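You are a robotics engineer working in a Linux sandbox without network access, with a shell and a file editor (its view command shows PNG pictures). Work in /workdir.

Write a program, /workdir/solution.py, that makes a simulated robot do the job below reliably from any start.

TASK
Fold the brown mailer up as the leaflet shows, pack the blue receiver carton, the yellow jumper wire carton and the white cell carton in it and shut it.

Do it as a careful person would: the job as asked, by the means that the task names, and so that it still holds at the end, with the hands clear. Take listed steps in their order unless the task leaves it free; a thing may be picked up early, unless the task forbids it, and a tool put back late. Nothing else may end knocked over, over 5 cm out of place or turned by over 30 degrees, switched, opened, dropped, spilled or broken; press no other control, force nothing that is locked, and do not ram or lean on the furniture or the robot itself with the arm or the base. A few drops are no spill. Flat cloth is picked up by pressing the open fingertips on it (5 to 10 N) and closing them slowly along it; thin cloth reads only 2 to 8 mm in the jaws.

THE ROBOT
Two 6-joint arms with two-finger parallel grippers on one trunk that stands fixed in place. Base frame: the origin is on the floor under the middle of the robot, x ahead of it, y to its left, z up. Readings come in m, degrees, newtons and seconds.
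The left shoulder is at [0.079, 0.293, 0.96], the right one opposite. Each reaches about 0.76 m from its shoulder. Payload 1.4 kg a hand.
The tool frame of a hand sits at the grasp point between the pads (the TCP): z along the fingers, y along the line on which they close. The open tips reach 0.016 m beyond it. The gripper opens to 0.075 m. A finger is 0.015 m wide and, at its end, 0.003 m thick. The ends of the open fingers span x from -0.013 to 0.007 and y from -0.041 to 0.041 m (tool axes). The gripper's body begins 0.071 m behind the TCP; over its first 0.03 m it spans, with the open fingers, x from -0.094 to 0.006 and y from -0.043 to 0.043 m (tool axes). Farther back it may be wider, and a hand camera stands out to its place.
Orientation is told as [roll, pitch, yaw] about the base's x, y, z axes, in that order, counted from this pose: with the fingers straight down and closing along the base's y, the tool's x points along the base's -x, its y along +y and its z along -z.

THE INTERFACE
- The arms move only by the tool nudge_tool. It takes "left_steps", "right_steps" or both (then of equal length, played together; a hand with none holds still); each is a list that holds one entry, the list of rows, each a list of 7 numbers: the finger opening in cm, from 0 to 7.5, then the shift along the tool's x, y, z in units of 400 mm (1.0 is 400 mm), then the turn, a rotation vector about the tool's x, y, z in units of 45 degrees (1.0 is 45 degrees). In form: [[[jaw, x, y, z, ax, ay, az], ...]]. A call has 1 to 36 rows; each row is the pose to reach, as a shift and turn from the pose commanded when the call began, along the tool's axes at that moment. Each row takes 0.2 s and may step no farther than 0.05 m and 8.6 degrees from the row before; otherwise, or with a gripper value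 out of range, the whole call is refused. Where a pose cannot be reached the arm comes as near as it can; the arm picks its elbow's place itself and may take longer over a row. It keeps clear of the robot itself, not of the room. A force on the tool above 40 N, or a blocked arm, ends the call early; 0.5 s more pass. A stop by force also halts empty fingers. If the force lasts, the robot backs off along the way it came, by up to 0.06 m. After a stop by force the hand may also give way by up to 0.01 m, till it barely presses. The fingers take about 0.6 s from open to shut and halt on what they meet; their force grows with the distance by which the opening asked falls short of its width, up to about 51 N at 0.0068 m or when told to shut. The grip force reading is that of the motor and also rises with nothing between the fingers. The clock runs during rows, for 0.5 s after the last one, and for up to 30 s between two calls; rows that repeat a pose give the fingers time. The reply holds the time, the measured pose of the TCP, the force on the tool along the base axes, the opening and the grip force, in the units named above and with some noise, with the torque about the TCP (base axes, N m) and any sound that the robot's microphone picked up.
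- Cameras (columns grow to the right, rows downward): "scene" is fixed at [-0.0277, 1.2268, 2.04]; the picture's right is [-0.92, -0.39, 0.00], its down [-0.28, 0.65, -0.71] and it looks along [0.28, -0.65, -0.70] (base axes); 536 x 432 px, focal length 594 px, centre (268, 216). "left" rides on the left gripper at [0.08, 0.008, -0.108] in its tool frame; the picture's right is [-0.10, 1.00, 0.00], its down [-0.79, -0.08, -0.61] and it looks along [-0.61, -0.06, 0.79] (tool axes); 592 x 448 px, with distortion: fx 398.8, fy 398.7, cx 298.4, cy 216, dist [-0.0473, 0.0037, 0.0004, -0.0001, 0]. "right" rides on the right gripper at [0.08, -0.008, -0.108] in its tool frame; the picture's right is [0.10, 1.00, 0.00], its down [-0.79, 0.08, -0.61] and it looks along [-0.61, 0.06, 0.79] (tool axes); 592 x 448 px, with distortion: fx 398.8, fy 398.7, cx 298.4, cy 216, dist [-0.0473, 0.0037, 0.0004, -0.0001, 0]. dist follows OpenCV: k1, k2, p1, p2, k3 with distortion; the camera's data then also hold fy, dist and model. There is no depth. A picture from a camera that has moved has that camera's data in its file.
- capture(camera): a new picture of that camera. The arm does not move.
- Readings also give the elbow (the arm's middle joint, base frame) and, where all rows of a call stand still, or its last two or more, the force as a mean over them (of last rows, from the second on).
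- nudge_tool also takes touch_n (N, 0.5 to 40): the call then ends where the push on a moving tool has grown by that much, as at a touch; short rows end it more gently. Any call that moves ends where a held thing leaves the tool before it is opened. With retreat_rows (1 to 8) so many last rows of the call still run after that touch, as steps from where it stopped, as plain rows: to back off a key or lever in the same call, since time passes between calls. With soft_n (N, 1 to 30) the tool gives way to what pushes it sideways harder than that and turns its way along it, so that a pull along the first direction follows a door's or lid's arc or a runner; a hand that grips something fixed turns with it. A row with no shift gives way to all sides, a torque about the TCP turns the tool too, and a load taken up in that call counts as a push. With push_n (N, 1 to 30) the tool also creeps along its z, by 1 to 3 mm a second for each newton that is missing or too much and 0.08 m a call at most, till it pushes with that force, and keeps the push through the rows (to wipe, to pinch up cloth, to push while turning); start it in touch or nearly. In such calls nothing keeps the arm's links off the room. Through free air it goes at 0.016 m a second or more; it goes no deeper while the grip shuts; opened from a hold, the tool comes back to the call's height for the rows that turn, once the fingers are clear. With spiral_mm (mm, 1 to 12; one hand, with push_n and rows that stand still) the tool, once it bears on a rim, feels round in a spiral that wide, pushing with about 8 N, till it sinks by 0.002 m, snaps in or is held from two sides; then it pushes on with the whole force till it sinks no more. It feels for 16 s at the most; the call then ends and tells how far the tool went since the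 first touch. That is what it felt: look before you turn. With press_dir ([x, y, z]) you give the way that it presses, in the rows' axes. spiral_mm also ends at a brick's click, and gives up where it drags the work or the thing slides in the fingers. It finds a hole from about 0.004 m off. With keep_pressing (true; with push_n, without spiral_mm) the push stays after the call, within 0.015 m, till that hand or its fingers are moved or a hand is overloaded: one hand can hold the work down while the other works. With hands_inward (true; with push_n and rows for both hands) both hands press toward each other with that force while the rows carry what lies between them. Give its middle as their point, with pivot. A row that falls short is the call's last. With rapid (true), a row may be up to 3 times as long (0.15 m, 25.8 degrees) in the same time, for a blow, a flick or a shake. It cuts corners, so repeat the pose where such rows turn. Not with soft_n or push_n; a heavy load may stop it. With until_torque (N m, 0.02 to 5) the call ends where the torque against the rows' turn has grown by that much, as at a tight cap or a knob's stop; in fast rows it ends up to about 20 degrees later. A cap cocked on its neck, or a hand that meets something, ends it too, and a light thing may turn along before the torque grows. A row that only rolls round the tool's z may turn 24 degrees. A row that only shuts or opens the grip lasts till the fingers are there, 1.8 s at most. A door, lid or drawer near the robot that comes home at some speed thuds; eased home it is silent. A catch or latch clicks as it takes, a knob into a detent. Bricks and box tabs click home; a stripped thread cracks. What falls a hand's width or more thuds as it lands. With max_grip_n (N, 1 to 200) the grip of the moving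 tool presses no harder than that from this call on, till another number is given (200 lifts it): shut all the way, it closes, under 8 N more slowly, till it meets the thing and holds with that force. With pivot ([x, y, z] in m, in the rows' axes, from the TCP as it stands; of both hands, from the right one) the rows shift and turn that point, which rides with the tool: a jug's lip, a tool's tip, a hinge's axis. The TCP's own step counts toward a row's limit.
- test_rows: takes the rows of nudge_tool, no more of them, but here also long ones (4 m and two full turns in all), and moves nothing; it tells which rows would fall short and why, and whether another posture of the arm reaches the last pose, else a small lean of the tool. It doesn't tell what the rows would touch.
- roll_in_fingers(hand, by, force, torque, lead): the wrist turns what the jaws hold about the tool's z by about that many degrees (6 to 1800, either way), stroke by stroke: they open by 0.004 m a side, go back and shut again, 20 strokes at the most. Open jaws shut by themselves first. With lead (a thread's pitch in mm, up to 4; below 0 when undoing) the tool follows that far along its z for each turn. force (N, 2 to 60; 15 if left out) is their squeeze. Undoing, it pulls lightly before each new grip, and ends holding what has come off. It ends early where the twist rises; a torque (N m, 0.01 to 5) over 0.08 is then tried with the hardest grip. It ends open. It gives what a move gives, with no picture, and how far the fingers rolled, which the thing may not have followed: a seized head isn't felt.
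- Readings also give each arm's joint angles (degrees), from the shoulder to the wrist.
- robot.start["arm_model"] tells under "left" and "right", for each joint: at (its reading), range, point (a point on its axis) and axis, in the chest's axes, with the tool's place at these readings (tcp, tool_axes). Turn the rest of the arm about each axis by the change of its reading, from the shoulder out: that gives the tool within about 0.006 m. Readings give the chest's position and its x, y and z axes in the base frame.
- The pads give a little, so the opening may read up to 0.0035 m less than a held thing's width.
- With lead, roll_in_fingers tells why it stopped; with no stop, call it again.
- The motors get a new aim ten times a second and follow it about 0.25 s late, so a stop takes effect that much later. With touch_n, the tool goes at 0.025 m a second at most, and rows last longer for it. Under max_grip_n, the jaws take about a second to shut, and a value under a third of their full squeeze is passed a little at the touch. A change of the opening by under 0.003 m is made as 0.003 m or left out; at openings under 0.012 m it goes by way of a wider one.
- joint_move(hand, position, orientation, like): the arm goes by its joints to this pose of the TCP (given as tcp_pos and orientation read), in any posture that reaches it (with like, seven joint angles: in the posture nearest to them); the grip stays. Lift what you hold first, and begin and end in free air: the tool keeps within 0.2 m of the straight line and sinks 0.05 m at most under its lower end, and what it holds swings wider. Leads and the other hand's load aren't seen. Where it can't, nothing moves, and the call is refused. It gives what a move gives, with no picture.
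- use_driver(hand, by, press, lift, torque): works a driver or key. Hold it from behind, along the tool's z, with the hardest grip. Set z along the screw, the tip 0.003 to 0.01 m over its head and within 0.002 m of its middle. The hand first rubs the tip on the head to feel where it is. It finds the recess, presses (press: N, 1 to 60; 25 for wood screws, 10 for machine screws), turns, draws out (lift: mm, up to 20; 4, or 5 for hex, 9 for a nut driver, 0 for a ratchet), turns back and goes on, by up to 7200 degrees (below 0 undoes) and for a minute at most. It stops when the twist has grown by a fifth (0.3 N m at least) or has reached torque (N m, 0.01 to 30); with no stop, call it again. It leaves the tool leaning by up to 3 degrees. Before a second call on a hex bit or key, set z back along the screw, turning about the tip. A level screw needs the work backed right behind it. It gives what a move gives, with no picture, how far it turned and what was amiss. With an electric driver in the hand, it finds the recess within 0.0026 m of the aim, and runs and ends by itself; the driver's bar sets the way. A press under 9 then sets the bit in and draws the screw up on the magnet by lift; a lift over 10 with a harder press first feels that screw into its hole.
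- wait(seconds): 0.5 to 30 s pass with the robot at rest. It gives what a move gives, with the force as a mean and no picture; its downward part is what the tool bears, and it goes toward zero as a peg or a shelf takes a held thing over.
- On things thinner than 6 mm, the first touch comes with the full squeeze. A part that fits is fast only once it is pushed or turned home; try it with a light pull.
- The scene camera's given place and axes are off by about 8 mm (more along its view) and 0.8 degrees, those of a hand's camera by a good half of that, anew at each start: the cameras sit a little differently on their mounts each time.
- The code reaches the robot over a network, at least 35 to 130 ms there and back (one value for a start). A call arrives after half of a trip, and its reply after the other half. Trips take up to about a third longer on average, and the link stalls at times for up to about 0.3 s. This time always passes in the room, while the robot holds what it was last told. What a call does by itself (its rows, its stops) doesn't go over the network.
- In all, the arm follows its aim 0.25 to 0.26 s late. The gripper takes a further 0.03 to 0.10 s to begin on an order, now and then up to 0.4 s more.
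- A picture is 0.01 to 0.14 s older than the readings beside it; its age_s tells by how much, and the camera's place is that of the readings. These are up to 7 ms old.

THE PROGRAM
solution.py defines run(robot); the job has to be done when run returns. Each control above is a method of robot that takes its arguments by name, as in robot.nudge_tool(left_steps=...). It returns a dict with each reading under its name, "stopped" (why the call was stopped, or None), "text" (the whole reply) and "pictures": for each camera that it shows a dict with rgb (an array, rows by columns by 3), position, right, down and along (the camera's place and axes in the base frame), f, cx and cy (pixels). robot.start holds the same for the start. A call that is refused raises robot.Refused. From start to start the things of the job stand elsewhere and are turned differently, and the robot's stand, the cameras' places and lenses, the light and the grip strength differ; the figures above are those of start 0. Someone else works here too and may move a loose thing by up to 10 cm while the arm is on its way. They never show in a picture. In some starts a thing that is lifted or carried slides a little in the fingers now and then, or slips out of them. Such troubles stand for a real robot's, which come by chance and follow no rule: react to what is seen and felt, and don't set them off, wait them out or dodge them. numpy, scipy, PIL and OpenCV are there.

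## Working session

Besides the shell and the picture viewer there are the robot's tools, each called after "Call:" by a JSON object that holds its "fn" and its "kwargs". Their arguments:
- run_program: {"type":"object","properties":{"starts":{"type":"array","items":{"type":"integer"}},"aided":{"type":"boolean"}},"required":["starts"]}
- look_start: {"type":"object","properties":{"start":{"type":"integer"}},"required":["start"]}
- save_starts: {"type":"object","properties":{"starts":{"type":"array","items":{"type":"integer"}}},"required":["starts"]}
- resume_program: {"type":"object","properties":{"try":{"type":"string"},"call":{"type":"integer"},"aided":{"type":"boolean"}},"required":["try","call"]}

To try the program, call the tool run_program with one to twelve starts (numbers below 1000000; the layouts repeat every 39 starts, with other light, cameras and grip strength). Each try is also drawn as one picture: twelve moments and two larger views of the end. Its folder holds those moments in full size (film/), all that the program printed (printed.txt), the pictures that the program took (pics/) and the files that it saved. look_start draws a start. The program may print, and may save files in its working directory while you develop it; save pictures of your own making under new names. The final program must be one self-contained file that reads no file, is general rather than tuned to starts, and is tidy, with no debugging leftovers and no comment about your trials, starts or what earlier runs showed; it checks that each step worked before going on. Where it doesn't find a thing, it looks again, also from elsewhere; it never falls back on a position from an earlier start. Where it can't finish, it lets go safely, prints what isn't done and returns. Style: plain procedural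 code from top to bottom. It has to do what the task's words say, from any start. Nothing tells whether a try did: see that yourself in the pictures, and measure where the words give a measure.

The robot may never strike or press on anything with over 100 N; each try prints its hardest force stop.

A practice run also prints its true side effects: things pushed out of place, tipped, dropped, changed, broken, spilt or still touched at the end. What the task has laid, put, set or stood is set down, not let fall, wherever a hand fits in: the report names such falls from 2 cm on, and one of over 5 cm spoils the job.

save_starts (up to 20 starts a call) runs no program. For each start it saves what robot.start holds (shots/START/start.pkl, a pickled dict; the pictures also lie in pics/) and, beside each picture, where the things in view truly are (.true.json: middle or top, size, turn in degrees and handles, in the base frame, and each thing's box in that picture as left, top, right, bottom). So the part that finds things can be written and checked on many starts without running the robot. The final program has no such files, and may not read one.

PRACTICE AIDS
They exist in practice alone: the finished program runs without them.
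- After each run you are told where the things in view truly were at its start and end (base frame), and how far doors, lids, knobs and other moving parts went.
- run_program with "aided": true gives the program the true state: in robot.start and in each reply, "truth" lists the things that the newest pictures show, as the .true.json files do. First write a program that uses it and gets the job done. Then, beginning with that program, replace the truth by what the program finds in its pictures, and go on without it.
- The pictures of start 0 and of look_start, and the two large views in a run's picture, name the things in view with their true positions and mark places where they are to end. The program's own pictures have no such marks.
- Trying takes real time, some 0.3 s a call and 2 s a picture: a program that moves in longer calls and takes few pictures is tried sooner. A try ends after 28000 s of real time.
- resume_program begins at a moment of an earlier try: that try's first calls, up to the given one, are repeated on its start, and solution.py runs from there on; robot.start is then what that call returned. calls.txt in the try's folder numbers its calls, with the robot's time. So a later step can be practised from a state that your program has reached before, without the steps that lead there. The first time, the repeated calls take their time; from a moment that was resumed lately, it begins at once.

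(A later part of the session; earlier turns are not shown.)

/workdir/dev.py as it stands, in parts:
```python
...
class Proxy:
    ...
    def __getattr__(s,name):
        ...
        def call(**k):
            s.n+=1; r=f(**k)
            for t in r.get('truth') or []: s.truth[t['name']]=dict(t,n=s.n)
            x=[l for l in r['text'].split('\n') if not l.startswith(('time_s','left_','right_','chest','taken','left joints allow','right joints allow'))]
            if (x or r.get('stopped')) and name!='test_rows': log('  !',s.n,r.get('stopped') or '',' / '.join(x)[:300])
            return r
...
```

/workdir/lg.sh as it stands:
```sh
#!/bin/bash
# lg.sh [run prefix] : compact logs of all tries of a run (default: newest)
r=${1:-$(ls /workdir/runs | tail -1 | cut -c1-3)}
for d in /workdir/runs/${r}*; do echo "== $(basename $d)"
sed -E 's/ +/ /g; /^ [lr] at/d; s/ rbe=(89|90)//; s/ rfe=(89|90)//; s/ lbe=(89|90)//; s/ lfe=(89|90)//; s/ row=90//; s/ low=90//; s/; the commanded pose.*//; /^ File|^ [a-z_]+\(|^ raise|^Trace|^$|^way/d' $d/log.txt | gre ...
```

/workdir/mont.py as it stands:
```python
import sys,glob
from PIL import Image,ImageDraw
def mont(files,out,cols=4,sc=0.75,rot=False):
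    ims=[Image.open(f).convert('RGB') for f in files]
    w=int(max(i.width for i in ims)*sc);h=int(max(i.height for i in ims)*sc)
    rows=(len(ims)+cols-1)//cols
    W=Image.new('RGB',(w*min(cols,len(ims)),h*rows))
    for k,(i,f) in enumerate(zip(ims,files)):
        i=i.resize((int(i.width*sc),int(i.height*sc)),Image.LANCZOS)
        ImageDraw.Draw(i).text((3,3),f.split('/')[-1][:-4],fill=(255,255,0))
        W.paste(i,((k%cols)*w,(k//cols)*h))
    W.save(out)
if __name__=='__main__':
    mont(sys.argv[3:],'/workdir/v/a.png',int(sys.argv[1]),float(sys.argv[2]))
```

Call:
{"fn": "run_program", "kwargs": {"starts": [5,11,12,19,25,29,37,6], "aided": true}}

```text
start 5: the program ran to its end; ended at 1472 s after 764 calls; force stops 0; side effects: none; picture: runs/090_start5/film.png
truly, at the start (base frame, m): brown mailer middle [0.434, -0.049, 0.741], turned 15.0 degrees; blue receiver carton middle [0.327, -0.236, 0.748], turned -110.0 degrees; brown mailer inside top [0.433, -0.045, 0.743], turned 15.0 degrees; yellow jumper wire carton middle [0.587, -0.237, 0.748], turned 64.0 degrees; white cell carton middle [0.493, -0.215, 0.749], turned -70.0 degrees; brown mailer left lid wing middle [0.291, 0.088, 0.741], turned to 0.0 degrees (shut 90.0, open 0.0); brown mailer left back ear middle [0.305, 0.003, 0.741], turned to 0.0 degrees (shut 90.0, open 0.0); brown mailer left front ear middle [0.348, -0.159, 0.741], turned to -0.0 degrees (shut 90.0, open 0.0); brown mailer lid middle [0.39, 0.115, 0.741], turned to -0.0 degrees (shut 90.0, open 0.0); brown mailer left outer wall middle [0.316, -0.081, 0.741], turned to -0.0 degrees (shut 90.0, open 0.0); brown mailer back wall middle [0.412, 0.034, 0.741], turned to -0.0 degrees (shut 90.0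, open 0.0); brown mailer left wall top middle [0.282, -0.09, 0.741], turned to 0.0 degrees (shut 90.0, open 0.0); brown mailer left inner wall middle [0.249, -0.099, 0.741], turned to 0.0 degrees (shut 90.0, open 0.0); brown mailer tuck flap middle [0.37, 0.192, 0.741], turned to -0.0 degrees (shut 90.0, open 0.0); brown mailer front wall middle [0.456, -0.131, 0.741], turned to 0.0 degrees (shut 90.0, open 0.0); brown mailer right lid wing middle [0.489, 0.141, 0.741], turned to 0.0 degrees (shut 90.0, open 0.0)
truly, at the end (base frame, m): brown mailer middle [0.446, 0.146, 0.741], turned -89.0 degrees; brown mailer left wall top middle [0.445, 0.233, 0.805], turned to 85.8 degrees (shut 90.0, open 0.0); brown mailer left outer wall middle [0.445, 0.237, 0.773], turned to 89.6 degrees (shut 90.0, open 0.0); brown mailer left lid wing middle [0.446, 0.226, 0.779], turned to 89.1 degrees (shut 90.0, open 0.0); brown mailer left inner wall middle [0.445, 0.23, 0.774], turned to 93.5 degrees (shut 90.0, open 0.0); brown mailer front wall middle [0.391, 0.145, 0.773], turned to 89.4 degrees (shut 90.0, open 0.0); brown mailer tuck flap middle [0.394, 0.145, 0.772], turned to 88.1 degrees (shut 90.0, open 0.0); brown mailer lid middle [0.446, 0.146, 0.802], turned to 91.5 degrees (shut 90.0, open 0.0); brown mailer back wall middle [0.499, 0.146, 0.773], turned to 91.0 degrees (shut 90.0, open 0.0); brown mailer right wall top middle [0.447, 0.058, 0.805], turned to 84.7 degrees (shut 90.0, open 0.0); brown mailer right inner wall middle [0.447, 0.061, 0.774], turned to 95.0 degrees (shut 90.0, open 0.0); brown mailer right outer wall middle [0.447, 0.055, 0.773], turned to 89.6 degrees (shut 90.0, open 0.0); orange t-shirt middle [0.485, 0.65, 0.742], its own corners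 (two of the hem, then the upper outer ends) [[0.242, 0.8, 0.742], [0.265, 0.468, 0.742], [0.617, 0.406, 0.743], [0.582, 0.91, 0.743]], the middle of its top edge [0.687, 0.664, 0.742], 100% lying open; steel parts dish middle [0.08, -0.72, 0.781], turned 180.0 degrees
truly, parts that move: brown mailer left lid wing turns from 90 (shut) to 0 (open) degrees: 0 at the start, -0.3 to 148.4 on the way, 89.1 at the end; brown mailer left back ear turns from 90 (shut) to 0 (open) degrees: 0 at the start, -26.3 to 147 on the way, 89.5 at the end; brown mailer left front ear turns from 90 (shut) to 0 (open) degrees: -0 at the start, -7.3 to 148.1 on the way, 89.5 at the end; brown mailer lid turns from 90 (shut) to 0 (open) degrees: -0 at the start, -4.2 to 91.5 on the way, 91.5 at the end; brown mailer left outer wall turns from 90 (shut) to 0 (open) degrees: -0 at the start, -0 to 90.4 on the way, 89.6 at the end; brown mailer back wall turns from 90 (shut) to 0 (open) degrees: -0 at the start, -0 to 145.9 on the way, 91 at the end; brown mailer left wall top turns from 90 (shut) to 0 (open) degrees: 0 at the start, 0 to 98.4 on the way, 85.8 at the end; brown mailer left inner wall turns from 90 (shut) to 0 (open) degrees: 0 at the start, 0 to 109.9 on the way, 93.5 at the end

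start 11: the program ran to its end; ended at 1529 s after 778 calls; force stops 0; side effects: none; picture: runs/090_start11/film.png
truly, at the start (base frame, m): brown mailer middle [0.33, 0.248, 0.741], turned -75.0 degrees; blue receiver carton middle [0.238, -0.09, 0.748], turned 95.0 degrees; brown mailer inside top [0.334, 0.25, 0.743], turned -75.0 degrees; yellow jumper wire carton middle [0.428, -0.086, 0.748], turned 46.0 degrees; white cell carton middle [0.342, -0.123, 0.749], turned 144.0 degrees; brown mailer right inner wall middle [0.379, 0.063, 0.741], turned to 0.0 degrees (shut 90.0, open 0.0); brown mailer right front ear middle [0.277, 0.119, 0.741], turned to -0.0 degrees (shut 90.0, open 0.0); brown mailer right wall top middle [0.37, 0.096, 0.741], turned to 0.0 degrees (shut 90.0, open 0.0); brown mailer front wall middle [0.247, 0.227, 0.741], turned to 0.0 degrees (shut 90.0, open 0.0); brown mailer right outer wall middle [0.361, 0.13, 0.741], turned to -0.0 degrees (shut 90.0, open 0.0); brown mailer back wall middle [0.412, 0.27, 0.741], turned to -0.0 degrees (shut 90.0, open 0.0); brown mailer left outer wall middle [0.298, 0.367, 0.741], turned to -0.0 degrees (shut 90.0, open 0.0); brown mailer left front ear middle [0.22, 0.335, 0.741], turned to -0.0 degrees (shut 90.0, open 0.0); brown mailer left back ear middle [0.383, 0.378, 0.741], turned to 0.0 degrees (shut 90.0, open 0.0); brown mailer left wall top middle [0.289, 0.401, 0.741], turned to 0.0 degrees (shut 90.0, open 0.0); brown mailer right back ear middle [0.439, 0.162, 0.741], turned to 0.0 degrees (shut 90.0, open 0.0)
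truly, at the end (base frame, m): brown mailer middle [0.444, 0.162, 0.741], turned -87.0 degrees; brown mailer left wall top middle [0.438, 0.25, 0.804], turned to 92.9 degrees (shut 90.0, open 0.0); brown mailer left outer wall middle [0.438, 0.253, 0.773], turned to 89.6 degrees (shut 90.0, open 0.0); brown mailer left lid wing middle [0.44, 0.242, 0.779], turned to 89.0 degrees (shut 90.0, open 0.0); brown mailer front wall middle [0.389, 0.159, 0.773], turned to 89.4 degrees (shut 90.0, open 0.0); brown mailer tuck flap middle [0.392, 0.159, 0.772], turned to 88.1 degrees (shut 90.0, open 0.0); brown mailer lid middle [0.444, 0.162, 0.802], turned to 91.5 degrees (shut 90.0, open 0.0); brown mailer back wall middle [0.497, 0.165, 0.773], turned to 91.0 degrees (shut 90.0, open 0.0); brown mailer right wall top middle [0.449, 0.075, 0.805], turned to 85.7 degrees (shut 90.0, open 0.0); brown mailer right inner wall middle [0.449, 0.078, 0.774], turned to 94.5 degrees (shut 90.0, open 0.0); steel parts dish middle [0.03, -0.62, 0.781], turned 180.0 degrees; brown mailer right outer wall middle [0.449, 0.071, 0.773], turned to 89.6 degrees (shut 90.0, open 0.0)
truly, parts that move: brown mailer right inner wall turns from 90 (shut) to 0 (open) degrees: 0 at the start, -0.1 to 110.1 on the way, 94.5 at the end; brown mailer right front ear turns from 90 (shut) to 0 (open) degrees: -0 at the start, -3.5 to 149.3 on the way, 89.5 at the end; brown mailer right wall top turns from 90 (shut) to 0 (open) degrees: 0 at the start, 0 to 99.1 on the way, 85.7 at the end; brown mailer front wall turns from 90 (shut) to 0 (open) degrees: 0 at the start, 0 to 136.4 on the way, 89.4 at the end; brown mailer right outer wall turns from 90 (shut) to 0 (open) degrees: -0 at the start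, -0.9 to 90.4 on the way, 89.6 at the end; brown mailer back wall turns from 90 (shut) to 0 (open) degrees: -0 at the start, -0 to 147.7 on the way, 91 at the end; brown mailer left outer wall turns from 90 (shut) to 0 (open) degrees: -0 at the start, -0 to 90.4 on the way, 89.6 at the end; brown mailer left front ear turns from 90 (shut) to 0 (open) degrees: -0 at the start, -3.5 to 151.1 on the way, 89.5 at the end

start 12: the program ran to its end; ended at 1390 s after 720 calls; force stops 2, the hardest at 40 N; side effects: none; picture: runs/090_start12/film.png
truly, at the start (base frame, m): brown mailer middle [0.456, 0.081, 0.741], turned -66.0 degrees; blue receiver carton middle [0.471, -0.203, 0.748], turned 117.0 degrees; brown mailer inside top [0.46, 0.082, 0.743], turned -66.0 degrees; yellow jumper wire carton middle [0.624, -0.142, 0.748], turned -103.0 degrees; white cell carton middle [0.742, -0.035, 0.749], turned 88.0 degrees; brown mailer front wall middle [0.378, 0.046, 0.741], turned to 0.0 degrees (shut 90.0, open 0.0); brown mailer left front ear middle [0.334, 0.149, 0.741], turned to -0.0 degrees (shut 90.0, open 0.0); brown mailer left outer wall middle [0.407, 0.193, 0.741], turned to -0.0 degrees (shut 90.0, open 0.0); brown mailer right front ear middle [0.424, -0.055, 0.741], turned to -0.0 degrees (shut 90.0, open 0.0); brown mailer left wall top middle [0.393, 0.225, 0.741], turned to 0.0 degrees (shut 90.0, open 0.0); brown mailer left inner wall middle [0.379, 0.256, 0.741], turned to 0.0 degrees (shut 90.0, open 0.0); brown mailer right inner wall middle [0.533, -0.095, 0.741], turned to 0.0 degrees (shut 90.0, open 0.0); brown mailer right wall top middle [0.519, -0.064, 0.741], turned to 0.0 degrees (shut 90.0, open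 0.0); brown mailer left back ear middle [0.488, 0.216, 0.741], turned to 0.0 degrees (shut 90.0, open 0.0); brown mailer right outer wall middle [0.505, -0.032, 0.741], turned to -0.0 degrees (shut 90.0, open 0.0); brown mailer back wall middle [0.534, 0.115, 0.741], turned to -0.0 degrees (shut 90.0, open 0.0)
truly, at the end (base frame, m): brown mailer middle [0.421, 0.081, 0.741], turned -89.0 degrees; blue receiver carton middle [0.414, 0.112, 0.751], turned 92.0 degrees; brown mailer inside top [0.425, 0.081, 0.743], turned -89.0 degrees; yellow jumper wire carton middle [0.42, 0.052, 0.751], turned -89.0 degrees; white cell carton middle [0.742, -0.035, 0.749], turned 88.0 degrees; brown mailer right lid wing middle [0.478, -0.02, 0.857], turned to -0.1 degrees (shut 90.0, open 0.0); brown mailer right wall top middle [0.422, -0.007, 0.805], turned to 79.8 degrees (shut 90.0, open 0.0); brown mailer right outer wall middle [0.423, -0.01, 0.773], turned to 89.6 degrees (shut 90.0, open 0.0); brown mailer right inner wall middle [0.422, -0.003, 0.775], turned to 99.5 degrees (shut 90.0, open 0.0); brown mailer lid middle [0.476, 0.082, 0.857], turned to -0.2 degrees (shut 90.0, open 0.0); brown mailer tuck flap middle [0.477, 0.082, 0.937], turned to 0.4 degrees (shut 90.0, open 0.0); brown mailer back wall middle [0.475, 0.082, 0.773], turned to 89.4 degrees (shut 90.0, open 0.0); brown mailer front wall middle [0.366, 0.08, 0.773], turned to 89.4 degrees (shut 90.0, open 0.0); brown mailer left wall top middle [0.419, 0.169, 0.805], turned to 87.7 degrees (shut 90.0, open 0.0); brown mailer left lid wing middle [0.474, 0.185, 0.857], turned to 0.0 degrees (shut 90.0, open 0.0); brown mailer left outer wall middle [0.419, 0.172, 0.773], turned to 89.6 degrees (shut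 90.0, open 0.0)
truly, parts that move: brown mailer front wall turns from 90 (shut) to 0 (open) degrees: 0 at the start, 0 to 139.4 on the way, 89.4 at the end; brown mailer left front ear turns from 90 (shut) to 0 (open) degrees: -0 at the start, -9.2 to 150 on the way, 89.5 at the end; brown mailer left outer wall turns from 90 (shut) to 0 (open) degrees: -0 at the start, -0.8 to 90.4 on the way, 89.6 at the end; brown mailer right front ear turns from 90 (shut) to 0 (open) degrees: -0 at the start, -9.2 to 149.1 on the way, 89.5 at the end; brown mailer left wall top turns from 90 (shut) to 0 (open) degrees: 0 at the start, 0 to 98.3 on the way, 87.7 at the end; brown mailer left inner wall turns from 90 (shut) to 0 (open) degrees: 0 at the start, 0 to 103.2 on the way, 91.7 at the end; brown mailer right inner wall turns from 90 (shut) to 0 (open) degrees: 0 at the start, 0 to 111.6 on the way, 99.5 at the end; brown mailer right wall top turns from 90 (shut) to 0 (open) degrees: 0 at the start, 0 to 99 on the way, 79.8 at the end

start 19: the program ran to its end; ended at 1539 s after 807 calls; force stops 3, the hardest at 40 N; side effects: none; picture: runs/090_start19/film.png
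truly, at the start (base frame, m): brown mailer middle [0.426, 0.142, 0.741], turned -40.0 degrees; blue receiver carton middle [0.402, -0.057, 0.748], turned 145.0 degrees; brown mailer inside top [0.428, 0.145, 0.743], turned -40.0 degrees; yellow jumper wire carton middle [0.742, -0.156, 0.748], turned -54.0 degrees; white cell carton middle [0.551, -0.126, 0.749], turned 36.0 degrees; brown mailer left front ear middle [0.286, 0.149, 0.741], turned to -0.0 degrees (shut 90.0, open 0.0); brown mailer left outer wall middle [0.332, 0.221, 0.741], turned to -0.0 degrees (shut 90.0, open 0.0); brown mailer front wall middle [0.371, 0.077, 0.741], turned to 0.0 degrees (shut 90.0, open 0.0); brown mailer left wall top middle [0.305, 0.243, 0.741], turned to -0.0 degrees (shut 90.0, open 0.0); brown mailer left inner wall middle [0.279, 0.265, 0.741], turned to -0.0 degrees (shut 90.0, open 0.0); brown mailer left back ear middle [0.394, 0.278, 0.741], turned to 0.0 degrees (shut 90.0, open 0.0); brown mailer back wall middle [0.48, 0.208, 0.741], turned to -0.0 degrees (shut 90.0, open 0.0); brown mailer right front ear middle [0.457, 0.006, 0.741], turned to -0.0 degrees (shut 90.0, open 0.0); brown mailer right outer wall middle [0.519, 0.064, 0.741], turned to -0.0 degrees (shut 90.0, open 0.0); brown mailer left lid wing middle [0.456, 0.338, 0.741], turned to 0.0 degrees (shut 90.0, open 0.0); brown mailer right back ear middle [0.565, 0.135, 0.741], turned to 0.0 degrees (shut 90.0, open 0.0)
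truly, at the end (base frame, m): brown mailer middle [0.42, 0.081, 0.741], turned -90.0 degrees; blue receiver carton middle [0.419, 0.12, 0.751], turned 90.0 degrees; yellow jumper wire carton middle [0.742, -0.156, 0.748], turned -54.0 degrees; white cell carton middle [0.42, 0.038, 0.752], turned -92.0 degrees; brown mailer right lid wing middle [0.475, -0.022, 0.857], turned to -0.9 degrees (shut 90.0, open 0.0); brown mailer right wall top middle [0.42, -0.007, 0.805], turned to 81.4 degrees (shut 90.0, open 0.0); brown mailer right outer wall middle [0.42, -0.01, 0.773], turned to 89.6 degrees (shut 90.0, open 0.0); brown mailer right inner wall middle [0.42, -0.003, 0.775], turned to 97.9 degrees (shut 90.0, open 0.0); brown mailer lid middle [0.475, 0.081, 0.857], turned to 0.0 degrees (shut 90.0, open 0.0); brown mailer back wall middle [0.474, 0.081, 0.773], turned to 89.6 degrees (shut 90.0, open 0.0); brown mailer front wall middle [0.365, 0.081, 0.773], turned to 89.4 degrees (shut 90.0, open 0.0); brown mailer left wall top middle [0.42, 0.169, 0.804], turned to 92.1 degrees (shut 90.0, open 0.0); brown mailer left lid wing middle [0.475, 0.184, 0.857], turned to -1.1 degrees (shut 90.0, open 0.0); brown mailer left outer wall middle [0.42, 0.172, 0.773], turned to 89.6 degrees (shut 90.0, open 0.0)
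truly, parts that move: brown mailer left front ear turns from 90 (shut) to 0 (open) degrees: -0 at the start, -7.7 to 150.1 on the way, 89.5 at the end; brown mailer left outer wall turns from 90 (shut) to 0 (open) degrees: -0 at the start, -0 to 90.4 on the way, 89.6 at the end; brown mailer front wall turns from 90 (shut) to 0 (open) degrees: 0 at the start, 0 to 138.7 on the way, 89.4 at the end; brown mailer left wall top turns from 90 (shut) to 0 (open) degrees: -0 at the start, -0.1 to 99.1 on the way, 92.1 at the end; brown mailer left inner wall turns from 90 (shut) to 0 (open) degrees: -0 at the start, -0.1 to 109.3 on the way, 87.2 at the end; brown mailer left back ear turns from 90 (shut) to 0 (open) degrees: 0 at the start, -27.9 to 147.9 on the way, 89.5 at the end; brown mailer back wall turns from 90 (shut) to 0 (open) degrees: -0 at the start, -0.1 to 147.1 on the way, 89.6 at the end; brown mailer right front ear turns from 90 (shut) to 0 (open) degrees: -0 at the start, -7.7 to 148 on the way, 89.5 at the end

start 25: the program ran to its end; ended at 1525 s after 781 calls; force stops 0; side effects: none; picture: runs/090_start25/film.png
truly, at the start (base frame, m): brown mailer middle [0.307, 0.201, 0.741], turned -85.0 degrees; blue receiver carton middle [0.212, -0.045, 0.748], turned -111.0 degrees; brown mailer inside top [0.311, 0.201, 0.743], turned -85.0 degrees; yellow jumper wire carton middle [0.466, -0.095, 0.748], turned -65.0 degrees; white cell carton middle [0.333, -0.093, 0.749], turned 0.0 degrees; brown mailer left outer wall middle [0.296, 0.323, 0.741], turned to -0.0 degrees (shut 90.0, open 0.0); brown mailer back wall middle [0.392, 0.208, 0.741], turned to -0.0 degrees (shut 90.0, open 0.0); brown mailer left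 back ear middle [0.381, 0.319, 0.741], turned to 0.0 degrees (shut 90.0, open 0.0); brown mailer front wall middle [0.222, 0.193, 0.741], turned to 0.0 degrees (shut 90.0, open 0.0); brown mailer left wall top middle [0.293, 0.357, 0.741], turned to 0.0 degrees (shut 90.0, open 0.0); brown mailer left front ear middle [0.214, 0.304, 0.741], turned to -0.0 degrees (shut 90.0, open 0.0); brown mailer left inner wall middle [0.29, 0.391, 0.741], turned to 0.0 degrees (shut 90.0, open 0.0); brown mailer right outer wall middle [0.318, 0.078, 0.741], turned to -0.0 degrees (shut 90.0, open 0.0); brown mailer lid middle [0.476, 0.215, 0.741], turned to -0.0 degrees (shut 90.0, open 0.0); brown mailer left lid wing middle [0.467, 0.317, 0.741], turned to 0.0 degrees (shut 90.0, open 0.0); brown mailer right back ear middle [0.4, 0.097, 0.741], turned to 0.0 degrees (shut 90.0, open 0.0)
truly, at the end (base frame, m): brown mailer middle [0.438, 0.151, 0.741], turned -88.0 degrees; brown mailer left wall top middle [0.434, 0.238, 0.804], turned to 92.9 degrees (shut 90.0, open 0.0); brown mailer left outer wall middle [0.434, 0.242, 0.773], turned to 89.6 degrees (shut 90.0, open 0.0); brown mailer left inner wall middle [0.434, 0.235, 0.773], turned to 86.5 degrees (shut 90.0, open 0.0); brown mailer left lid wing middle [0.436, 0.229, 0.779], turned to 93.5 degrees (shut 90.0, open 0.0); brown mailer front wall middle [0.384, 0.149, 0.773], turned to 89.4 degrees (shut 90.0, open 0.0); brown mailer tuck flap middle [0.387, 0.149, 0.772], turned to 88.1 degrees (shut 90.0, open 0.0); brown mailer lid middle [0.438, 0.151, 0.802], turned to 91.5 degrees (shut 90.0, open 0.0); brown mailer back wall middle [0.491, 0.153, 0.773], turned to 91.0 degrees (shut 90.0, open 0.0);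 brown mailer right wall top middle [0.442, 0.063, 0.804], turned to 92.8 degrees (shut 90.0, open 0.0); brown mailer right inner wall middle [0.441, 0.067, 0.773], turned to 86.5 degrees (shut 90.0, open 0.0); brown mailer right outer wall middle [0.442, 0.06, 0.773], turned to 89.6 degrees (shut 90.0, open 0.0)
truly, parts that move: brown mailer left outer wall turns from 90 (shut) to 0 (open) degrees: -0 at the start, -0 to 90.4 on the way, 89.6 at the end; brown mailer back wall turns from 90 (shut) to 0 (open) degrees: -0 at the start, -0.1 to 149.9 on the way, 91 at the end; brown mailer left back ear turns from 90 (shut) to 0 (open) degrees: 0 at the start, -40.6 to 149.4 on the way, 89.5 at the end; brown mailer front wall turns from 90 (shut) to 0 (open) degrees: 0 at the start, 0 to 138.2 on the way, 89.4 at the end; brown mailer left wall top turns from 90 (shut) to 0 (open) degrees: 0 at the start, 0 to 99.4 on the way, 92.9 at the end; brown mailer left front ear turns from 90 (shut) to 0 (open) degrees: -0 at the start, -6.7 to 150.4 on the way, 89.5 at the end; brown mailer left inner wall turns from 90 (shut) to 0 (open) degrees: 0 at the start, -0.1 to 110.4 on the way, 86.5 at the end; brown mailer right outer wall turns from 90 (shut) to 0 (open) degrees: -0 at the start, -0 to 90.4 on the way, 89.6 at the end

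start 29: the program ran to its end; ended at 1568 s after 806 calls; force stops 0; side effects: none; picture: runs/090_start29/film.png
truly, at the start (base frame, m): brown mailer middle [0.444, 0.202, 0.741], turned 136.0 degrees; blue receiver carton middle [0.327, -0.177, 0.748], turned -70.0 degrees; brown mailer inside top [0.441, 0.199, 0.743], turned 136.0 degrees; yellow jumper wire carton middle [0.407, -0.099, 0.748], turned 5.0 degrees; white cell carton middle [0.527, -0.062, 0.749], turned -151.0 degrees; brown mailer right lid wing middle [0.253, 0.15, 0.741], turned to 0.0 degrees (shut 90.0, open 0.0); brown mailer right back ear middle [0.306, 0.218, 0.741], turned to 0.0 degrees (shut 90.0, open 0.0); brown mailer lid middle [0.327, 0.079, 0.741], turned to -0.0 degrees (shut 90.0, open 0.0); brown mailer back wall middle [0.385, 0.14, 0.741], turned to -0.0 degrees (shut 90.0, open 0.0); brown mailer tuck flap middle [0.272, 0.021, 0.741], turned to -0.0 degrees (shut 90.0, open 0.0); brown mailer right outer wall middle [0.356, 0.287, 0.741], turned to -0.0 degrees (shut 90.0, open 0.0); brown mailer right wall top middle [0.33, 0.311, 0.741], turned to 0.0 degrees (shut 90.0, open 0.0); brown mailer left lid wing middle [0.401, 0.008, 0.741], turned to 0.0 degrees (shut 90.0, open 0.0); brown mailer right inner wall middle [0.306, 0.334, 0.741], turned to 0.0 degrees (shut 90.0, open 0.0); brown mailer left back ear middle [0.467, 0.064, 0.741], turned to 0.0 degrees (shut 90.0, open 0.0); brown mailer right front ear middle [0.422, 0.34, 0.741], turned to -0.0 degrees (shut 90.0, open 0.0)
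truly, at the end (base frame, m): brown mailer middle [0.439, 0.132, 0.741], turned -91.0 degrees; blue receiver carton middle [0.441, 0.083, 0.751], turned -84.0 degrees; brown mailer inside top [0.443, 0.131, 0.743], turned -91.0 degrees; yellow jumper wire carton middle [0.44, 0.181, 0.751], turned -95.0 degrees; white cell carton middle [0.437, 0.13, 0.752], turned 89.0 degrees; brown mailer left lid wing middle [0.47, 0.21, 0.857], turned to 90.5 degrees (shut 90.0, open 0.0); brown mailer right lid wing middle [0.468, 0.053, 0.857], turned to 93.7 degrees (shut 90.0, open 0.0); brown mailer left wall top middle [0.44, 0.219, 0.804], turned to 93.1 degrees (shut 90.0, open 0.0); brown mailer right wall top middle [0.438, 0.044, 0.805], turned to 82.0 degrees (shut 90.0, open 0.0); brown mailer left outer wall middle [0.44, 0.223, 0.773], turned to 89.6 degrees (shut 90.0, open 0.0); brown mailer left inner wall middle [0.44, 0.215, 0.773], turned to 86.3 degrees (shut 90.0, open 0.0); brown mailer right outer wall middle [0.438, 0.041, 0.773], turned to 89.6 degrees (shut 90.0, open 0.0); brown mailer right inner wall middle [0.438, 0.047, 0.774], turned to 97.7 degrees (shut 90.0, open 0.0); brown mailer tuck flap middle [0.47, 0.131, 0.928], turned to 45.7 degrees (shut 90.0, open 0.0); brown mailer right back ear middle [0.468, 0.044, 0.772], turned to 89.5 degrees (shut 90.0, open 0.0); brown mailer lid middle [0.492, 0.131, 0.857], turned to 1.4 degrees (shut 90.0, open 0.0)
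truly, parts that move: brown mailer right lid wing turns from 90 (shut) to 0 (open) degrees: 0 at the start, 0 to 156.6 on the way, 93.7 at the end; brown mailer right back ear turns from 90 (shut) to 0 (open) degrees: 0 at the start, -31.6 to 155.9 on the way, 89.5 at the end; brown mailer lid turns from 90 (shut) to 0 (open) degrees: -0 at the start, -4.3 to 9.9 on the way, 1.4 at the end; brown mailer back wall turns from 90 (shut) to 0 (open) degrees: -0 at the start, -0.1 to 147.9 on the way, 90 at the end; brown mailer tuck flap turns from 90 (shut) to 0 (open) degrees: -0 at the start, -0.9 to 90.2 on the way, 45.7 at the end; brown mailer right outer wall turns from 90 (shut) to 0 (open) degrees: -0 at the start, -0 to 90.4 on the way, 89.6 at the end; brown mailer right wall top turns from 90 (shut) to 0 (open) degrees: 0 at the start, 0 to 98.3 on the way, 82 at the end; brown mailer left lid wing turns from 90 (shut) to 0 (open) degrees: 0 at the start, 0 to 152 on the way, 90.5 at the end

start 37: the program ran to its end; ended at 1505 s after 806 calls; force stops 0; side effects: none; picture: runs/090_start37/film.png
truly, at the start (base frame, m): brown mailer middle [0.538, 0.155, 0.741], turned 36.0 degrees; blue receiver carton middle [0.428, -0.185, 0.748], turned 85.0 degrees; brown mailer inside top [0.536, 0.158, 0.743], turned 36.0 degrees; yellow jumper wire carton middle [0.359, -0.086, 0.748], turned 82.0 degrees; white cell carton middle [0.568, -0.068, 0.749], turned -105.0 degrees; brown mailer left lid wing middle [0.355, 0.23, 0.741], turned to 0.0 degrees (shut 90.0, open 0.0); brown mailer left back ear middle [0.399, 0.157, 0.741], turned to 0.0 degrees (shut 90.0, open 0.0); brown mailer left inner wall middle [0.384, 0.041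, 0.741], turned to 0.0 degrees (shut 90.0, open 0.0); brown mailer left wall top middle [0.411, 0.061, 0.741], turned to 0.0 degrees (shut 90.0, open 0.0); brown mailer left outer wall middle [0.439, 0.082, 0.741], turned to -0.0 degrees (shut 90.0, open 0.0); brown mailer lid middle [0.438, 0.291, 0.741], turned to 0.0 degrees (shut 90.0, open 0.0); brown mailer back wall middle [0.487, 0.224, 0.741], turned to -0.0 degrees (shut 90.0, open 0.0); brown mailer tuck flap middle [0.39, 0.356, 0.741], turned to -0.0 degrees (shut 90.0, open 0.0); brown mailer left front ear middle [0.498, 0.021, 0.741], turned to -0.0 degrees (shut 90.0, open 0.0); brown mailer right lid wing middle [0.52, 0.352, 0.741], turned to 0.0 degrees (shut 90.0, open 0.0); brown mailer front wall middle [0.589, 0.086, 0.741], turned to 0.0 degrees (shut 90.0, open 0.0)
truly, at the end (base frame, m): brown mailer middle [0.448, 0.151, 0.741], turned -88.0 degrees; brown mailer left wall top middle [0.445, 0.239, 0.805], turned to 84.3 degrees (shut 90.0, open 0.0); brown mailer left outer wall middle [0.445, 0.242, 0.773], turned to 89.6 degrees (shut 90.0, open 0.0); brown mailer left inner wall middle [0.445, 0.235, 0.774], turned to 95.0 degrees (shut 90.0, open 0.0); brown mailer left lid wing middle [0.446, 0.231, 0.779], turned to 90.2 degrees (shut 90.0, open 0.0); brown mailer front wall middle [0.394, 0.149, 0.773], turned to 89.4 degrees (shut 90.0, open 0.0); brown mailer tuck flap middle [0.397, 0.149, 0.772], turned to 88.1 degrees (shut 90.0, open 0.0); brown mailer lid middle [0.449, 0.151, 0.802], turned to 91.5 degrees (shut 90.0, open 0.0); brown mailer back wall middle [0.502, 0.154, 0.773], turned to 91.0 degrees (shut 90.0, open 0.0); steel parts dish middle [0.18, -0.67, 0.781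], turned 180.0 degrees; brown mailer right wall top middle [0.452, 0.064, 0.804], turned to 92.8 degrees (shut 90.0, open 0.0); brown mailer right lid wing middle [0.453, 0.074, 0.779], turned to 95.3 degrees (shut 90.0, open 0.0); brown mailer right inner wall middle [0.452, 0.068, 0.773], turned to 86.5 degrees (shut 90.0, open 0.0); brown mailer right outer wall middle [0.452, 0.06, 0.773], turned to 89.6 degrees (shut 90.0, open 0.0); top left desk drawer middle [0.051, -0.456, 0.618], slid to 0.0 (shut 0.0, open 0.33)
truly, parts that move: brown mailer left lid wing turns from 90 (shut) to 0 (open) degrees: 0 at the start, -1.6 to 151.7 on the way, 90.2 at the end; brown mailer left back ear turns from 90 (shut) to 0 (open) degrees: 0 at the start, -27 to 148 on the way, 89.5 at the end; brown mailer left inner wall turns from 90 (shut) to 0 (open) degrees: 0 at the start, -0.1 to 108.1 on the way, 95 at the end; brown mailer left wall top turns from 90 (shut) to 0 (open) degrees: 0 at the start, -0.1 to 99.4 on the way, 84.3 at the end; brown mailer left outer wall turns from 90 (shut) to 0 (open) degrees: -0 at the start, -0 to 90.4 on the way, 89.6 at the end; brown mailer lid turns from 90 (shut) to 0 (open) degrees: 0 at the start, -4.5 to 91.5 on the way, 91.5 at the end; brown mailer back wall turns from 90 (shut) to 0 (open) degrees: -0 at the start, -0.1 to 146.1 on the way, 91 at the end; brown mailer tuck flap turns from 90 (shut) to 0 (open) degrees: -0 at the start, -0.6 to 116.5 on the way, 88.1 at the end

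start 6: the program ran to its end; ended at 1391 s after 724 calls; force stops 2, the hardest at 40 N; side effects: none; picture: runs/090_start6/film.png
truly, at the start (base frame, m): brown mailer middle [0.426, 0.15, 0.741], turned -60.0 degrees; blue receiver carton middle [0.699, -0.058, 0.748], turned 132.0 degrees; brown mailer inside top [0.43, 0.152, 0.743], turned -60.0 degrees; yellow jumper wire carton middle [0.389, -0.077, 0.748], turned 21.0 degrees; white cell carton middle [0.673, -0.163, 0.749], turned -166.0 degrees; brown mailer left front ear middle [0.298, 0.204, 0.741], turned to -0.0 degrees (shut 90.0, open 0.0); brown mailer left outer wall middle [0.365, 0.256, 0.741], turned to -0.0 degrees (shut 90.0, open 0.0); brown mailer front wall middle [0.353, 0.108, 0.741], turned to 0.0 degrees (shut 90.0, open 0.0); brown mailer left wall top middle [0.347, 0.287, 0.741], turned to 0.0 degrees (shut 90.0, open 0.0); brown mailer left inner wall middle [0.33, 0.316, 0.741], turned to 0.0 degrees (shut 90.0, open 0.0); brown mailer left back ear middle [0.443, 0.289, 0.741], turned to 0.0 degrees (shut 90.0, open 0.0); brown mailer back wall middle [0.501, 0.193, 0.741], turned to -0.0 degrees (shut 90.0, open 0.0); brown mailer right front ear middle [0.409, 0.012, 0.741], turned to -0.0 degrees (shut 90.0, open 0.0); brown mailer right outer wall middle [0.488, 0.044, 0.741], turned to -0.0 degrees (shut 90.0, open 0.0); brown mailer left lid wing middle [0.522, 0.324, 0.741], turned to 0.0 degrees (shut 90.0, open 0.0); brown mailer right back ear middle [0.555, 0.096, 0.741], turned to 0.0 degrees (shut 90.0, open 0.0)
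truly, at the end (base frame, m): brown mailer middle [0.424, 0.069, 0.741], turned -90.0 degrees; blue receiver carton middle [0.7, -0.058, 0.748], turned 132.0 degrees; brown mailer inside top [0.428, 0.069, 0.743], turned -90.0 degrees; yellow jumper wire carton middle [0.429, 0.122, 0.751], turned -96.0 degrees; white cell carton middle [0.424, 0.023, 0.752], turned 94.0 degrees; brown mailer right lid wing middle [0.479, -0.034, 0.857], turned to -0.6 degrees (shut 90.0, open 0.0); brown mailer right wall top middle [0.424, -0.019, 0.805], turned to 80.5 degrees (shut 90.0, open 0.0); brown mailer right outer wall middle [0.424, -0.022, 0.773], turned to 89.6 degrees (shut 90.0, open 0.0); brown mailer right inner wall middle [0.424, -0.015, 0.775], turned to 98.8 degrees (shut 90.0, open 0.0); brown mailer lid middle [0.48, 0.068, 0.857], turned to -0.1 degrees (shut 90.0, open 0.0); brown mailer tuck flap middle [0.481, 0.068, 0.937], turned to 0.5 degrees (shut 90.0, open 0.0); brown mailer back wall middle [0.479, 0.068, 0.773], turned to 89.4 degrees (shut 90.0, open 0.0); brown mailer front wall middle [0.37, 0.069, 0.773], turned to 89.3 degrees (shut 90.0, open 0.0); brown mailer left wall top middle [0.425, 0.156, 0.805], turned to 87.3 degrees (shut 90.0, open 0.0); brown mailer left lid wing middle [0.481, 0.171, 0.857], turned to -1.3 degrees (shut 90.0, open 0.0); brown mailer left outer wall middle [0.425, 0.16, 0.773], turned to 89.6 degrees (shut 90.0, open 0.0)
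truly, parts that move: brown mailer left front ear turns from 90 (shut) to 0 (open) degrees: -0 at the start, -7 to 150.2 on the way, 89.5 at the end; brown mailer left outer wall turns from 90 (shut) to 0 (open) degrees: -0 at the start, -0 to 90.4 on the way, 89.6 at the end; brown mailer front wall turns from 90 (shut) to 0 (open) degrees: 0 at the start, 0 to 138.3 on the way, 89.3 at the end; brown mailer left wall top turns from 90 (shut) to 0 (open) degrees: 0 at the start, 0 to 99.3 on the way, 87.3 at the end; brown mailer left inner wall turns from 90 (shut) to 0 (open) degrees: 0 at the start, 0 to 107.6 on the way, 92 at the end; brown mailer left back ear turns from 90 (shut) to 0 (open) degrees: 0 at the start, -28.5 to 147.2 on the way, 89.5 at the end; brown mailer back wall turns from 90 (shut) to 0 (open) degrees: -0 at the start, -0.1 to 147.2 on the way, 89.4 at the end; brown mailer right front ear turns from 90 (shut) to 0 (open) degrees: -0 at the start, -7 to 147 on the way, 89.5 at the end
```

```bash
cd /workdir && G='HINDERED|AGAIN|Unfinished|Error|CK (placed|front|right|left|packed|wings|shut)|\?\?|fail|heard: th' W=130 ./lg.sh | tr '\n' ';' | sed 's/==/\n==/g'
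```

```text
== 090_start11;CK placed 99;CK front 180;CK right 335;CK left 448;CK packed 611;CK wings 700;CK shut 778;
== 090_start12;CK placed 83; ?? arms 46 mm apart body f+; commanded 23 m5 body; ?? arms 42 mm apart body body; commanded 22 m5 body; ?? arms 34 mm apart body body; commanded 22 m5 body;CK front 166;CK right 316;CK left 436; ?? right stop 0 is -27 mm under the table; ?? right stop 0 is -39 mm under the table; ?? right stop 0 is -39 mm under the table; ?? right stop 0 is -27 mm under the table; ?? right stop 0 is -39 mm under the table; ?? right stop 0 is -39 mm under the table; ?? right stop 0 is -27 mm under the table; ?? right stop 0 is -39 mm under the table; ?? right stop 0 is -39 mm under the table; ?? right stop 0 is -27 mm under the table;HINDERED pack stopped in row 3 (right hand): the force on the tool passed its limit at 40 N (the readings are from after the stop); ?? right stop 0 is -8 mm under the table; ?? right stop 0 is -27 mm under the table; ?? right stop 0 is -39 mm under the table; ?? right stop 0 is -39 mm under the table; ?? right stop 0 is -27 mm under the table; ?? right stop 0 is -39 mm under the table; ?? right stop 0 is -39 mm under the table; ?? right stop 0 is -27 mm under the table;HINDERED pack stopped in row 3 (right hand): the force on the tool passed its limit at 40 N (the readings are from after the stop); ?? right stop 0 is -8 mm under the table; ?? right stop 0 is -27 mm under the table; ?? right stop 0 is -39 mm under the table; ?? right stop 0 is -39 mm under the table; ?? right stop 0 is -27 mm under the table; ?? right stop 0 is -39 mm under the table; ?? right stop 0 is -39 mm under the table; ?? right stop 0 is -27 mm under the table; ?? right stop 0 is -39 mm under the table; ?? right stop 0 is -39 mm under the table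; ?? right stop 0 is -27 mm under the table; ?? right stop 0 is -39 mm under the table; ?? right stop 0 is -39 mm under the table; ?? right stop 0 is -27 mm under the table; ?? right stop 0 is -39 mm under the table; ?? right stop 0 is -39 mm under the table; ?? right stop 0 is -27 mm under the table; ?? right stop 0 is -39 mm under the table; ?? right stop 0 is -39 mm under the table; ?? right stop 0 is -27 mm under the table; ?? right stop 0 is -39 mm under the table; ?? right stop 0 is -39 mm under the table;<run_path>.Unfinished: not packed: the white carton;fail bw=89 fw=89 lwt=88 riw=100 rwt=80 | [0.421, 0.081, 0.741] -89.0 t0;
== 090_start19;CK placed 83;CK front 165;CK right 318;HINDERED latch stopped in row 2 (right hand): the force on the tool passed its limit at 40 N (the readings are from after the stop;AGAIN latch;CK left 488;HINDERED pack stopped in row 6 (right hand): the force on the tool passed its limit at 40 N (the readings are from after the stop);HINDERED pack stopped in row 6 (right hand): the force on the tool passed its limit at 40 N (the readings are from after the stop);<run_path>.Unfinished: not packed: the yellow carton;fail bw=90 fw=89 llwg=-1 lwt=92 riw=98 rlwg=-1 rwt=81 | [0.42, 0.081, 0.741] -90.0 t0;
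== 090_start25;CK placed 131;CK front 213;CK right 367;CK left 486;CK packed 626;CK wings 705;CK shut 781;
== 090_start29;CK placed 128;CK front 208;CK right 355;CK left 478;CK packed 640;CK wings 722;HINDERED shut_lid stopped in row 10 (right hand): the arm was blocked (hand on something outside);AGAIN shut_lid;HINDERED shut_lid stopped in row 10 (right hand): the arm was blocked (hand on something outside);AGAIN shut_lid;HINDERED shut_lid stopped in row 10 (right hand): the arm was blocked (hand on something outside);AGAIN shut_lid;<run_path>.Unfinished: the mailer's panel 'lid' doesn't stay folded;fail liw=86 llwg=90 lwt=93 riw=98 rlwg=94 rwt=82 tf=46 | [0.439, 0.132, 0.741] -91.0 t0;
== 090_start37;CK placed 117; ?? arms 44 mm apart body body; commanded 24 m5 body; ?? arms 37 mm apart body body; commanded 25 m5 body;CK front 198;CK right 353;CK left 473;CK packed 631;CK wings 723;CK shut 806;
== 090_start5;CK placed 72;CK front 149;CK right 298;CK left 419;CK packed 555;CK wings 641;AGAIN shut_lid;CK shut 764;
== 090_start6;CK placed 98;CK front 178;CK right 323;CK left 439;HINDERED pack stopped in row 7 (right hand): the force on the tool passed its limit at 40 N (the readings are from after the stop);HINDERED pack stopped in row 7 (right hand): the force on the tool passed its limit at 40 N (the readings are from after the stop);<run_path>.Unfinished: not packed: the blue carton;fail bw=89 fw=89 llwg=-1 lwt=87 riw=99 rwt=80 | [0.424, 0.069, 0.741] -90.0 t0;
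```

```bash
cd /workdir
f(){ sed -E 's/ +/ /g; s/ (rbe|rfe|lbe|lfe|row|low|fw|bw|liw|riw|lwt|rwt)=[0-9]+//g' | cut -c1-${1:-190}; }
echo 19; grep -n -B7 -A3 'HINDERED latch' runs/090_start19/log.txt | f; grep -B3 -A1 'HINDERED pack' runs/090_start19/log.txt | f | head -8; grep drag runs/090_start19/log.txt | tail -3
echo 6; grep -B3 -A1 'HINDERED pack' runs/090_start6/log.txt | f | head -6
echo 29; sed -n '/CK wings/,/AGAIN/p' runs/090_start29/log.txt | f
echo 5; sed -n '/CK tuck/,$p' runs/090_start5/log.txt | grep -v '^ *l at' | f 120
```

```text
19
89- l at [21.4 76.7 18.4] goal [22.9 77.6 19.4] dq [-0.3 1.8 0.6 1. -0.2 -0.9] F [1.5, -0.9, 5.2]
90-r155 | [0.424, 0.106, 0.741] -90.0 t0
91-j13 back=88.7 top+=81.3 inner+=98.0 top-=69.8 inner-=104.5 w [0.0141, 0.0026] clicks 2
92- ! 419 stopped in row 2 (right hand): the force on the tool passed its limit at 40 N (the readings are from after the stop); the commanded pose is now the measured one stops so far: 1, th
93- ! 420 stops so far: 1, the hardest at 40 N
94- ! 421 stops so far: 1, the hardest at 40 N
95- ! 422 stops so far: 1, the hardest at 40 N
96:HINDERED latch stopped in row 2 (right hand): the force on the tool passed its limit at 40 N (the readings are from after the stop); the commanded pose is now the measured one
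97- ! 423 stops so far: 1, the hardest at 40 N
98- ! 424 stops so far: 1, the hardest at 40 N
99- ! 425 stops so far: 1, the hardest at 40 N
 ! 662 stops so far: 2, the hardest at 40 N
 ! 663 stops so far: 2, the hardest at 40 N
 ! 664 stops so far: 2, the hardest at 40 N
HINDERED pack stopped in row 6 (right hand): the force on the tool passed its limit at 40 N (the readings are from after the stop); the commanded pose is now the measured one
 ! 665 stops so far: 2, the hardest at 40 N
--
 ! 694 stops so far: 3, the hardest at 40 N
 ! 695 stops so far: 3, the hardest at 40 N
drag yellow [ 0.7386 -0.1606  0.756 ] [ 0.4908 -0.1616  0.756 ]
drag yellow [ 0.7386 -0.1606  0.756 ] [ 0.4908 -0.1616  0.756 ]
drag yellow [ 0.7386 -0.1606  0.756 ] [ 0.4908 -0.1616  0.756 ]
6
 ! 552 stops so far: 1, the hardest at 40 N
 ! 553 stops so far: 1, the hardest at 40 N
 ! 554 stops so far: 1, the hardest at 40 N
HINDERED pack stopped in row 7 (right hand): the force on the tool passed its limit at 40 N (the readings are from after the stop); the commanded pose is now the measured one
 ! 555 stops so far: 1, the hardest at 40 N
--
29
CK wings 722
look l () llwg=90 ld=-1 rlwg=94 | [0.436, 0.13, 0.741] -92.0 t0 moved [0. 0.] 0.1
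look r () llwg=90 ld=-1 rlwg=94 | [0.436, 0.13, 0.741] -92.0 t0 moved [-0. -0.] -0.1
0.0021
 r at [ 26.1 -45.2 165.6] goal [ 28.9 -48. 167. ] dq [-0.2 1.2 -1.5 -2.4 0.4 -2. ] F [-4.8, -2.7, 3.5]
tuck llwg=90 ld=4 rlwg=94 tf=90 | [0.438, 0.131, 0.742] -91.0 t0
look r ('tuck', 'lid') llwg=90 ld=1 rlwg=94 tf=46 | [0.438, 0.13, 0.741] -91.0 t0 moved [-0. 2.] 1.3
CK tuck 754
 ! 760 stopped in row 10 (right hand): the arm was blocked (hand on something outside); the commanded pose is now the measured one stops so far: 1 / stopped in row 10 (right hand): the arm w
 ! 761 stops so far: 1
 ! 762 stops so far: 1
 ! 763 stops so far: 1
HINDERED shut_lid stopped in row 10 (right hand): the arm was blocked (hand on something outside); the commanded pose is now the measured one
 ! 764 stops so far: 1
 ! 765 stops so far: 1
 ! 766 stops so far: 1
 ! 767 stops so far: 1
 ! 768 stops so far: 1
 ! 769 stops so far: 1
look l ('lid', 'tuck') llwg=90 ld=1 rlwg=94 tf=46 | [0.439, 0.131, 0.741] -91.0 t0 moved [-1. 1.] -0.3
AGAIN shut_lid
5
CK tuck 671
look l () llwg=89 ld=1 rlwg=93 tf=44 | [0.442, 0.142, 0.741] -89.0 t0 moved [ 0. -0.] 0.4
l38 llwg=89 ld=36 rlwg=93 tf=107 | [0.443, 0.142, 0.741] -89.0 t0
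l55 llwg=89 ld=52 rlwg=93 tf=113 | [0.443, 0.143, 0.741] -90.0 t0
l59 llwg=89 ld=56 rlwg=93 tf=113 | [0.443, 0.143, 0.741] -90.0 t0
l63 llwg=89 ld=61 rlwg=93 tf=115 | [0.443, 0.143, 0.741] -90.0 t0
pressed llwg=89 ld=80 rlwg=94 tf=98 | [0.443, 0.143, 0.741] -89.0 t0
look l ('lid', 'tuck') llwg=89 ld=82 rlwg=93 tf=96 | [0.444, 0.144, 0.741] -89.0 t0 moved [-2. 2.] -0.2
AGAIN shut_lid
look l () llwg=89 ld=82 rlwg=93 tf=96 | [0.444, 0.144, 0.741] -89.0 t0 moved [0. 0.] -0.0
l38 llwg=89 ld=82 rlwg=93 tf=96 | [0.444, 0.144, 0.741] -89.0 t0
l55 llwg=89 ld=82 rlwg=93 tf=96 | [0.444, 0.144, 0.741] -89.0 t0
l59 llwg=89 ld=82 rlwg=93 tf=96 | [0.445, 0.144, 0.741] -89.0 t0
l63 llwg=89 ld=84 rlwg=93 tf=95 | [0.445, 0.144, 0.741] -89.0 t0
pressed llwg=89 ld=92 rlwg=93 tf=88 | [0.445, 0.145, 0.741] -89.0 t0
look l ('lid', 'tuck') llwg=89 ld=92 rlwg=93 tf=88 | [0.446, 0.146, 0.741] -89.0 t0 moved [-2. 2.] -0.0
CK shut 764
```

```bash
cd /workdir && sed -i "s/if not l.startswith(('time_s','left_'/if not l.startswith(('stops so far','time_s','left_'/" dev.py; sed -n '412,424p' runs/090_start19/calls.txt | tr '\n' ';'; sed -n '84,92p' runs/090_start19/log.txt | cut -c1-330; ls runs/090_start19/s0[3-4]*; ls runs/090_start5/*pressed* runs/090_start29/*fail*; python3 mont.py 3 0.9 $(ls runs/090_start19/s*r155* | sed -n 2p) $(ls runs/090_start5/*pressed*|head -1) runs/090_start29/s*fail_[sr].png $(ls runs/090_start29/s*look_l.png | tail -1) $(ls runs/090_start5/s*look_l.png | tail -3 | head -1)
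```

```text
412 915.4 s nudge_tool;413 917.0 s nudge_tool;414 917.1 s capture;415 918.4 s nudge_tool;416 919.6 s nudge_tool;417 920.8 s nudge_tool;418 920.9 s capture;419 921.8 s nudge_tool;420 922.6 s joint_move;421 923.6 s nudge_tool;422 924.4 s joint_move;423 925.3 s joint_move;424 926.5 s nudge_tool;CK ears- 379
look l ('outer-',) bw=89 fw=89 lfe=90 liw=1 llwg=-1 lwt=1 rbe=90 rfe=90 riw=98 rlwg=-1 row=90 rwt=81 | [0.423, 0.106, 0.742] -90.0 t0 moved [0. 0.] -0.2
CK lifted- 394
    l at [25.  71.2 80.7] goal [22.9 75.6 78. ] dq [ 0.5  1.5 -0.6  1.5  2.1 -0.8] F [-5.7, 2.4, 2.6]
r75 fw=89 lbe=90 lfe=90 liw=10 llwg=-1 low=90 lwt=66 rfe=90 riw=98 row=90 rwt=81 | [0.423, 0.106, 0.741] -90.0 t0
    l at [21.4 76.7 18.4] goal [22.9 77.6 19.4] dq [-0.3  1.8  0.6  1.  -0.2 -0.9] F [1.5, -0.9, 5.2]
r155 bw=89 fw=88 lbe=90 lfe=90 liw=56 low=90 lwt=99 rfe=90 riw=98 row=90 rwt=81 | [0.424, 0.106, 0.741] -90.0 t0
j13 back=88.7 top+=81.3 inner+=98.0 top-=69.8 inner-=104.5 w [0.0141, 0.0026] clicks 2
  ! 419 stopped in row 2 (right hand): the force on the tool passed its limit at 40 N (the readings are from after the stop); the commanded pose is now the measured one stops so far: 1, the hardest at 40 N / stopped in row 2 (right hand): the force on the tool passed its limit at 40 N (the readings are from after the stop); the 
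runs/090_start19/s030_flap_s.png
runs/090_start19/s031_look_l.png
runs/090_start19/s031_look_s.png
runs/090_start19/s032_look_l.png
runs/090_start19/s032_look_s.png
runs/090_start19/s033_r75_s.png
runs/090_start19/s034_r155_s.png
runs/090_start19/s035_look_l.png
runs/090_start19/s035_look_s.png
runs/090_start19/s036_look_l.png
runs/090_start19/s036_look_s.png
runs/090_start19/s037_r75_s.png
runs/090_start19/s038_r155_s.png
runs/090_start19/s039_look_l.png
runs/090_start19/s039_look_s.png
runs/090_start19/s040_look_l.png
runs/090_start19/s040_look_s.png
runs/090_start19/s041_carton_r.png
runs/090_start19/s041_carton_s.png
runs/090_start19/s042_down_r.png
runs/090_start19/s043_carton_r.png
runs/090_start19/s043_carton_s.png
runs/090_start19/s044_look_l.png
runs/090_start19/s044_look_s.png
runs/090_start19/s045_carton_r.png
runs/090_start19/s045_carton_s.png
runs/090_start19/s046_look_l.png
runs/090_start19/s046_look_s.png
runs/090_start19/s047_carton_r.png
runs/090_start19/s047_carton_s.png
runs/090_start19/s048_down_r.png
runs/090_start19/s049_carton_r.png
runs/090_start19/s049_carton_s.png
runs/090_start29/s072_fail_s.png
runs/090_start29/s073_fail_l.png
runs/090_start29/s074_fail_r.png
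runs/090_start5/s064_pressed_s.png
runs/090_start5/s071_pressed_s.png
```

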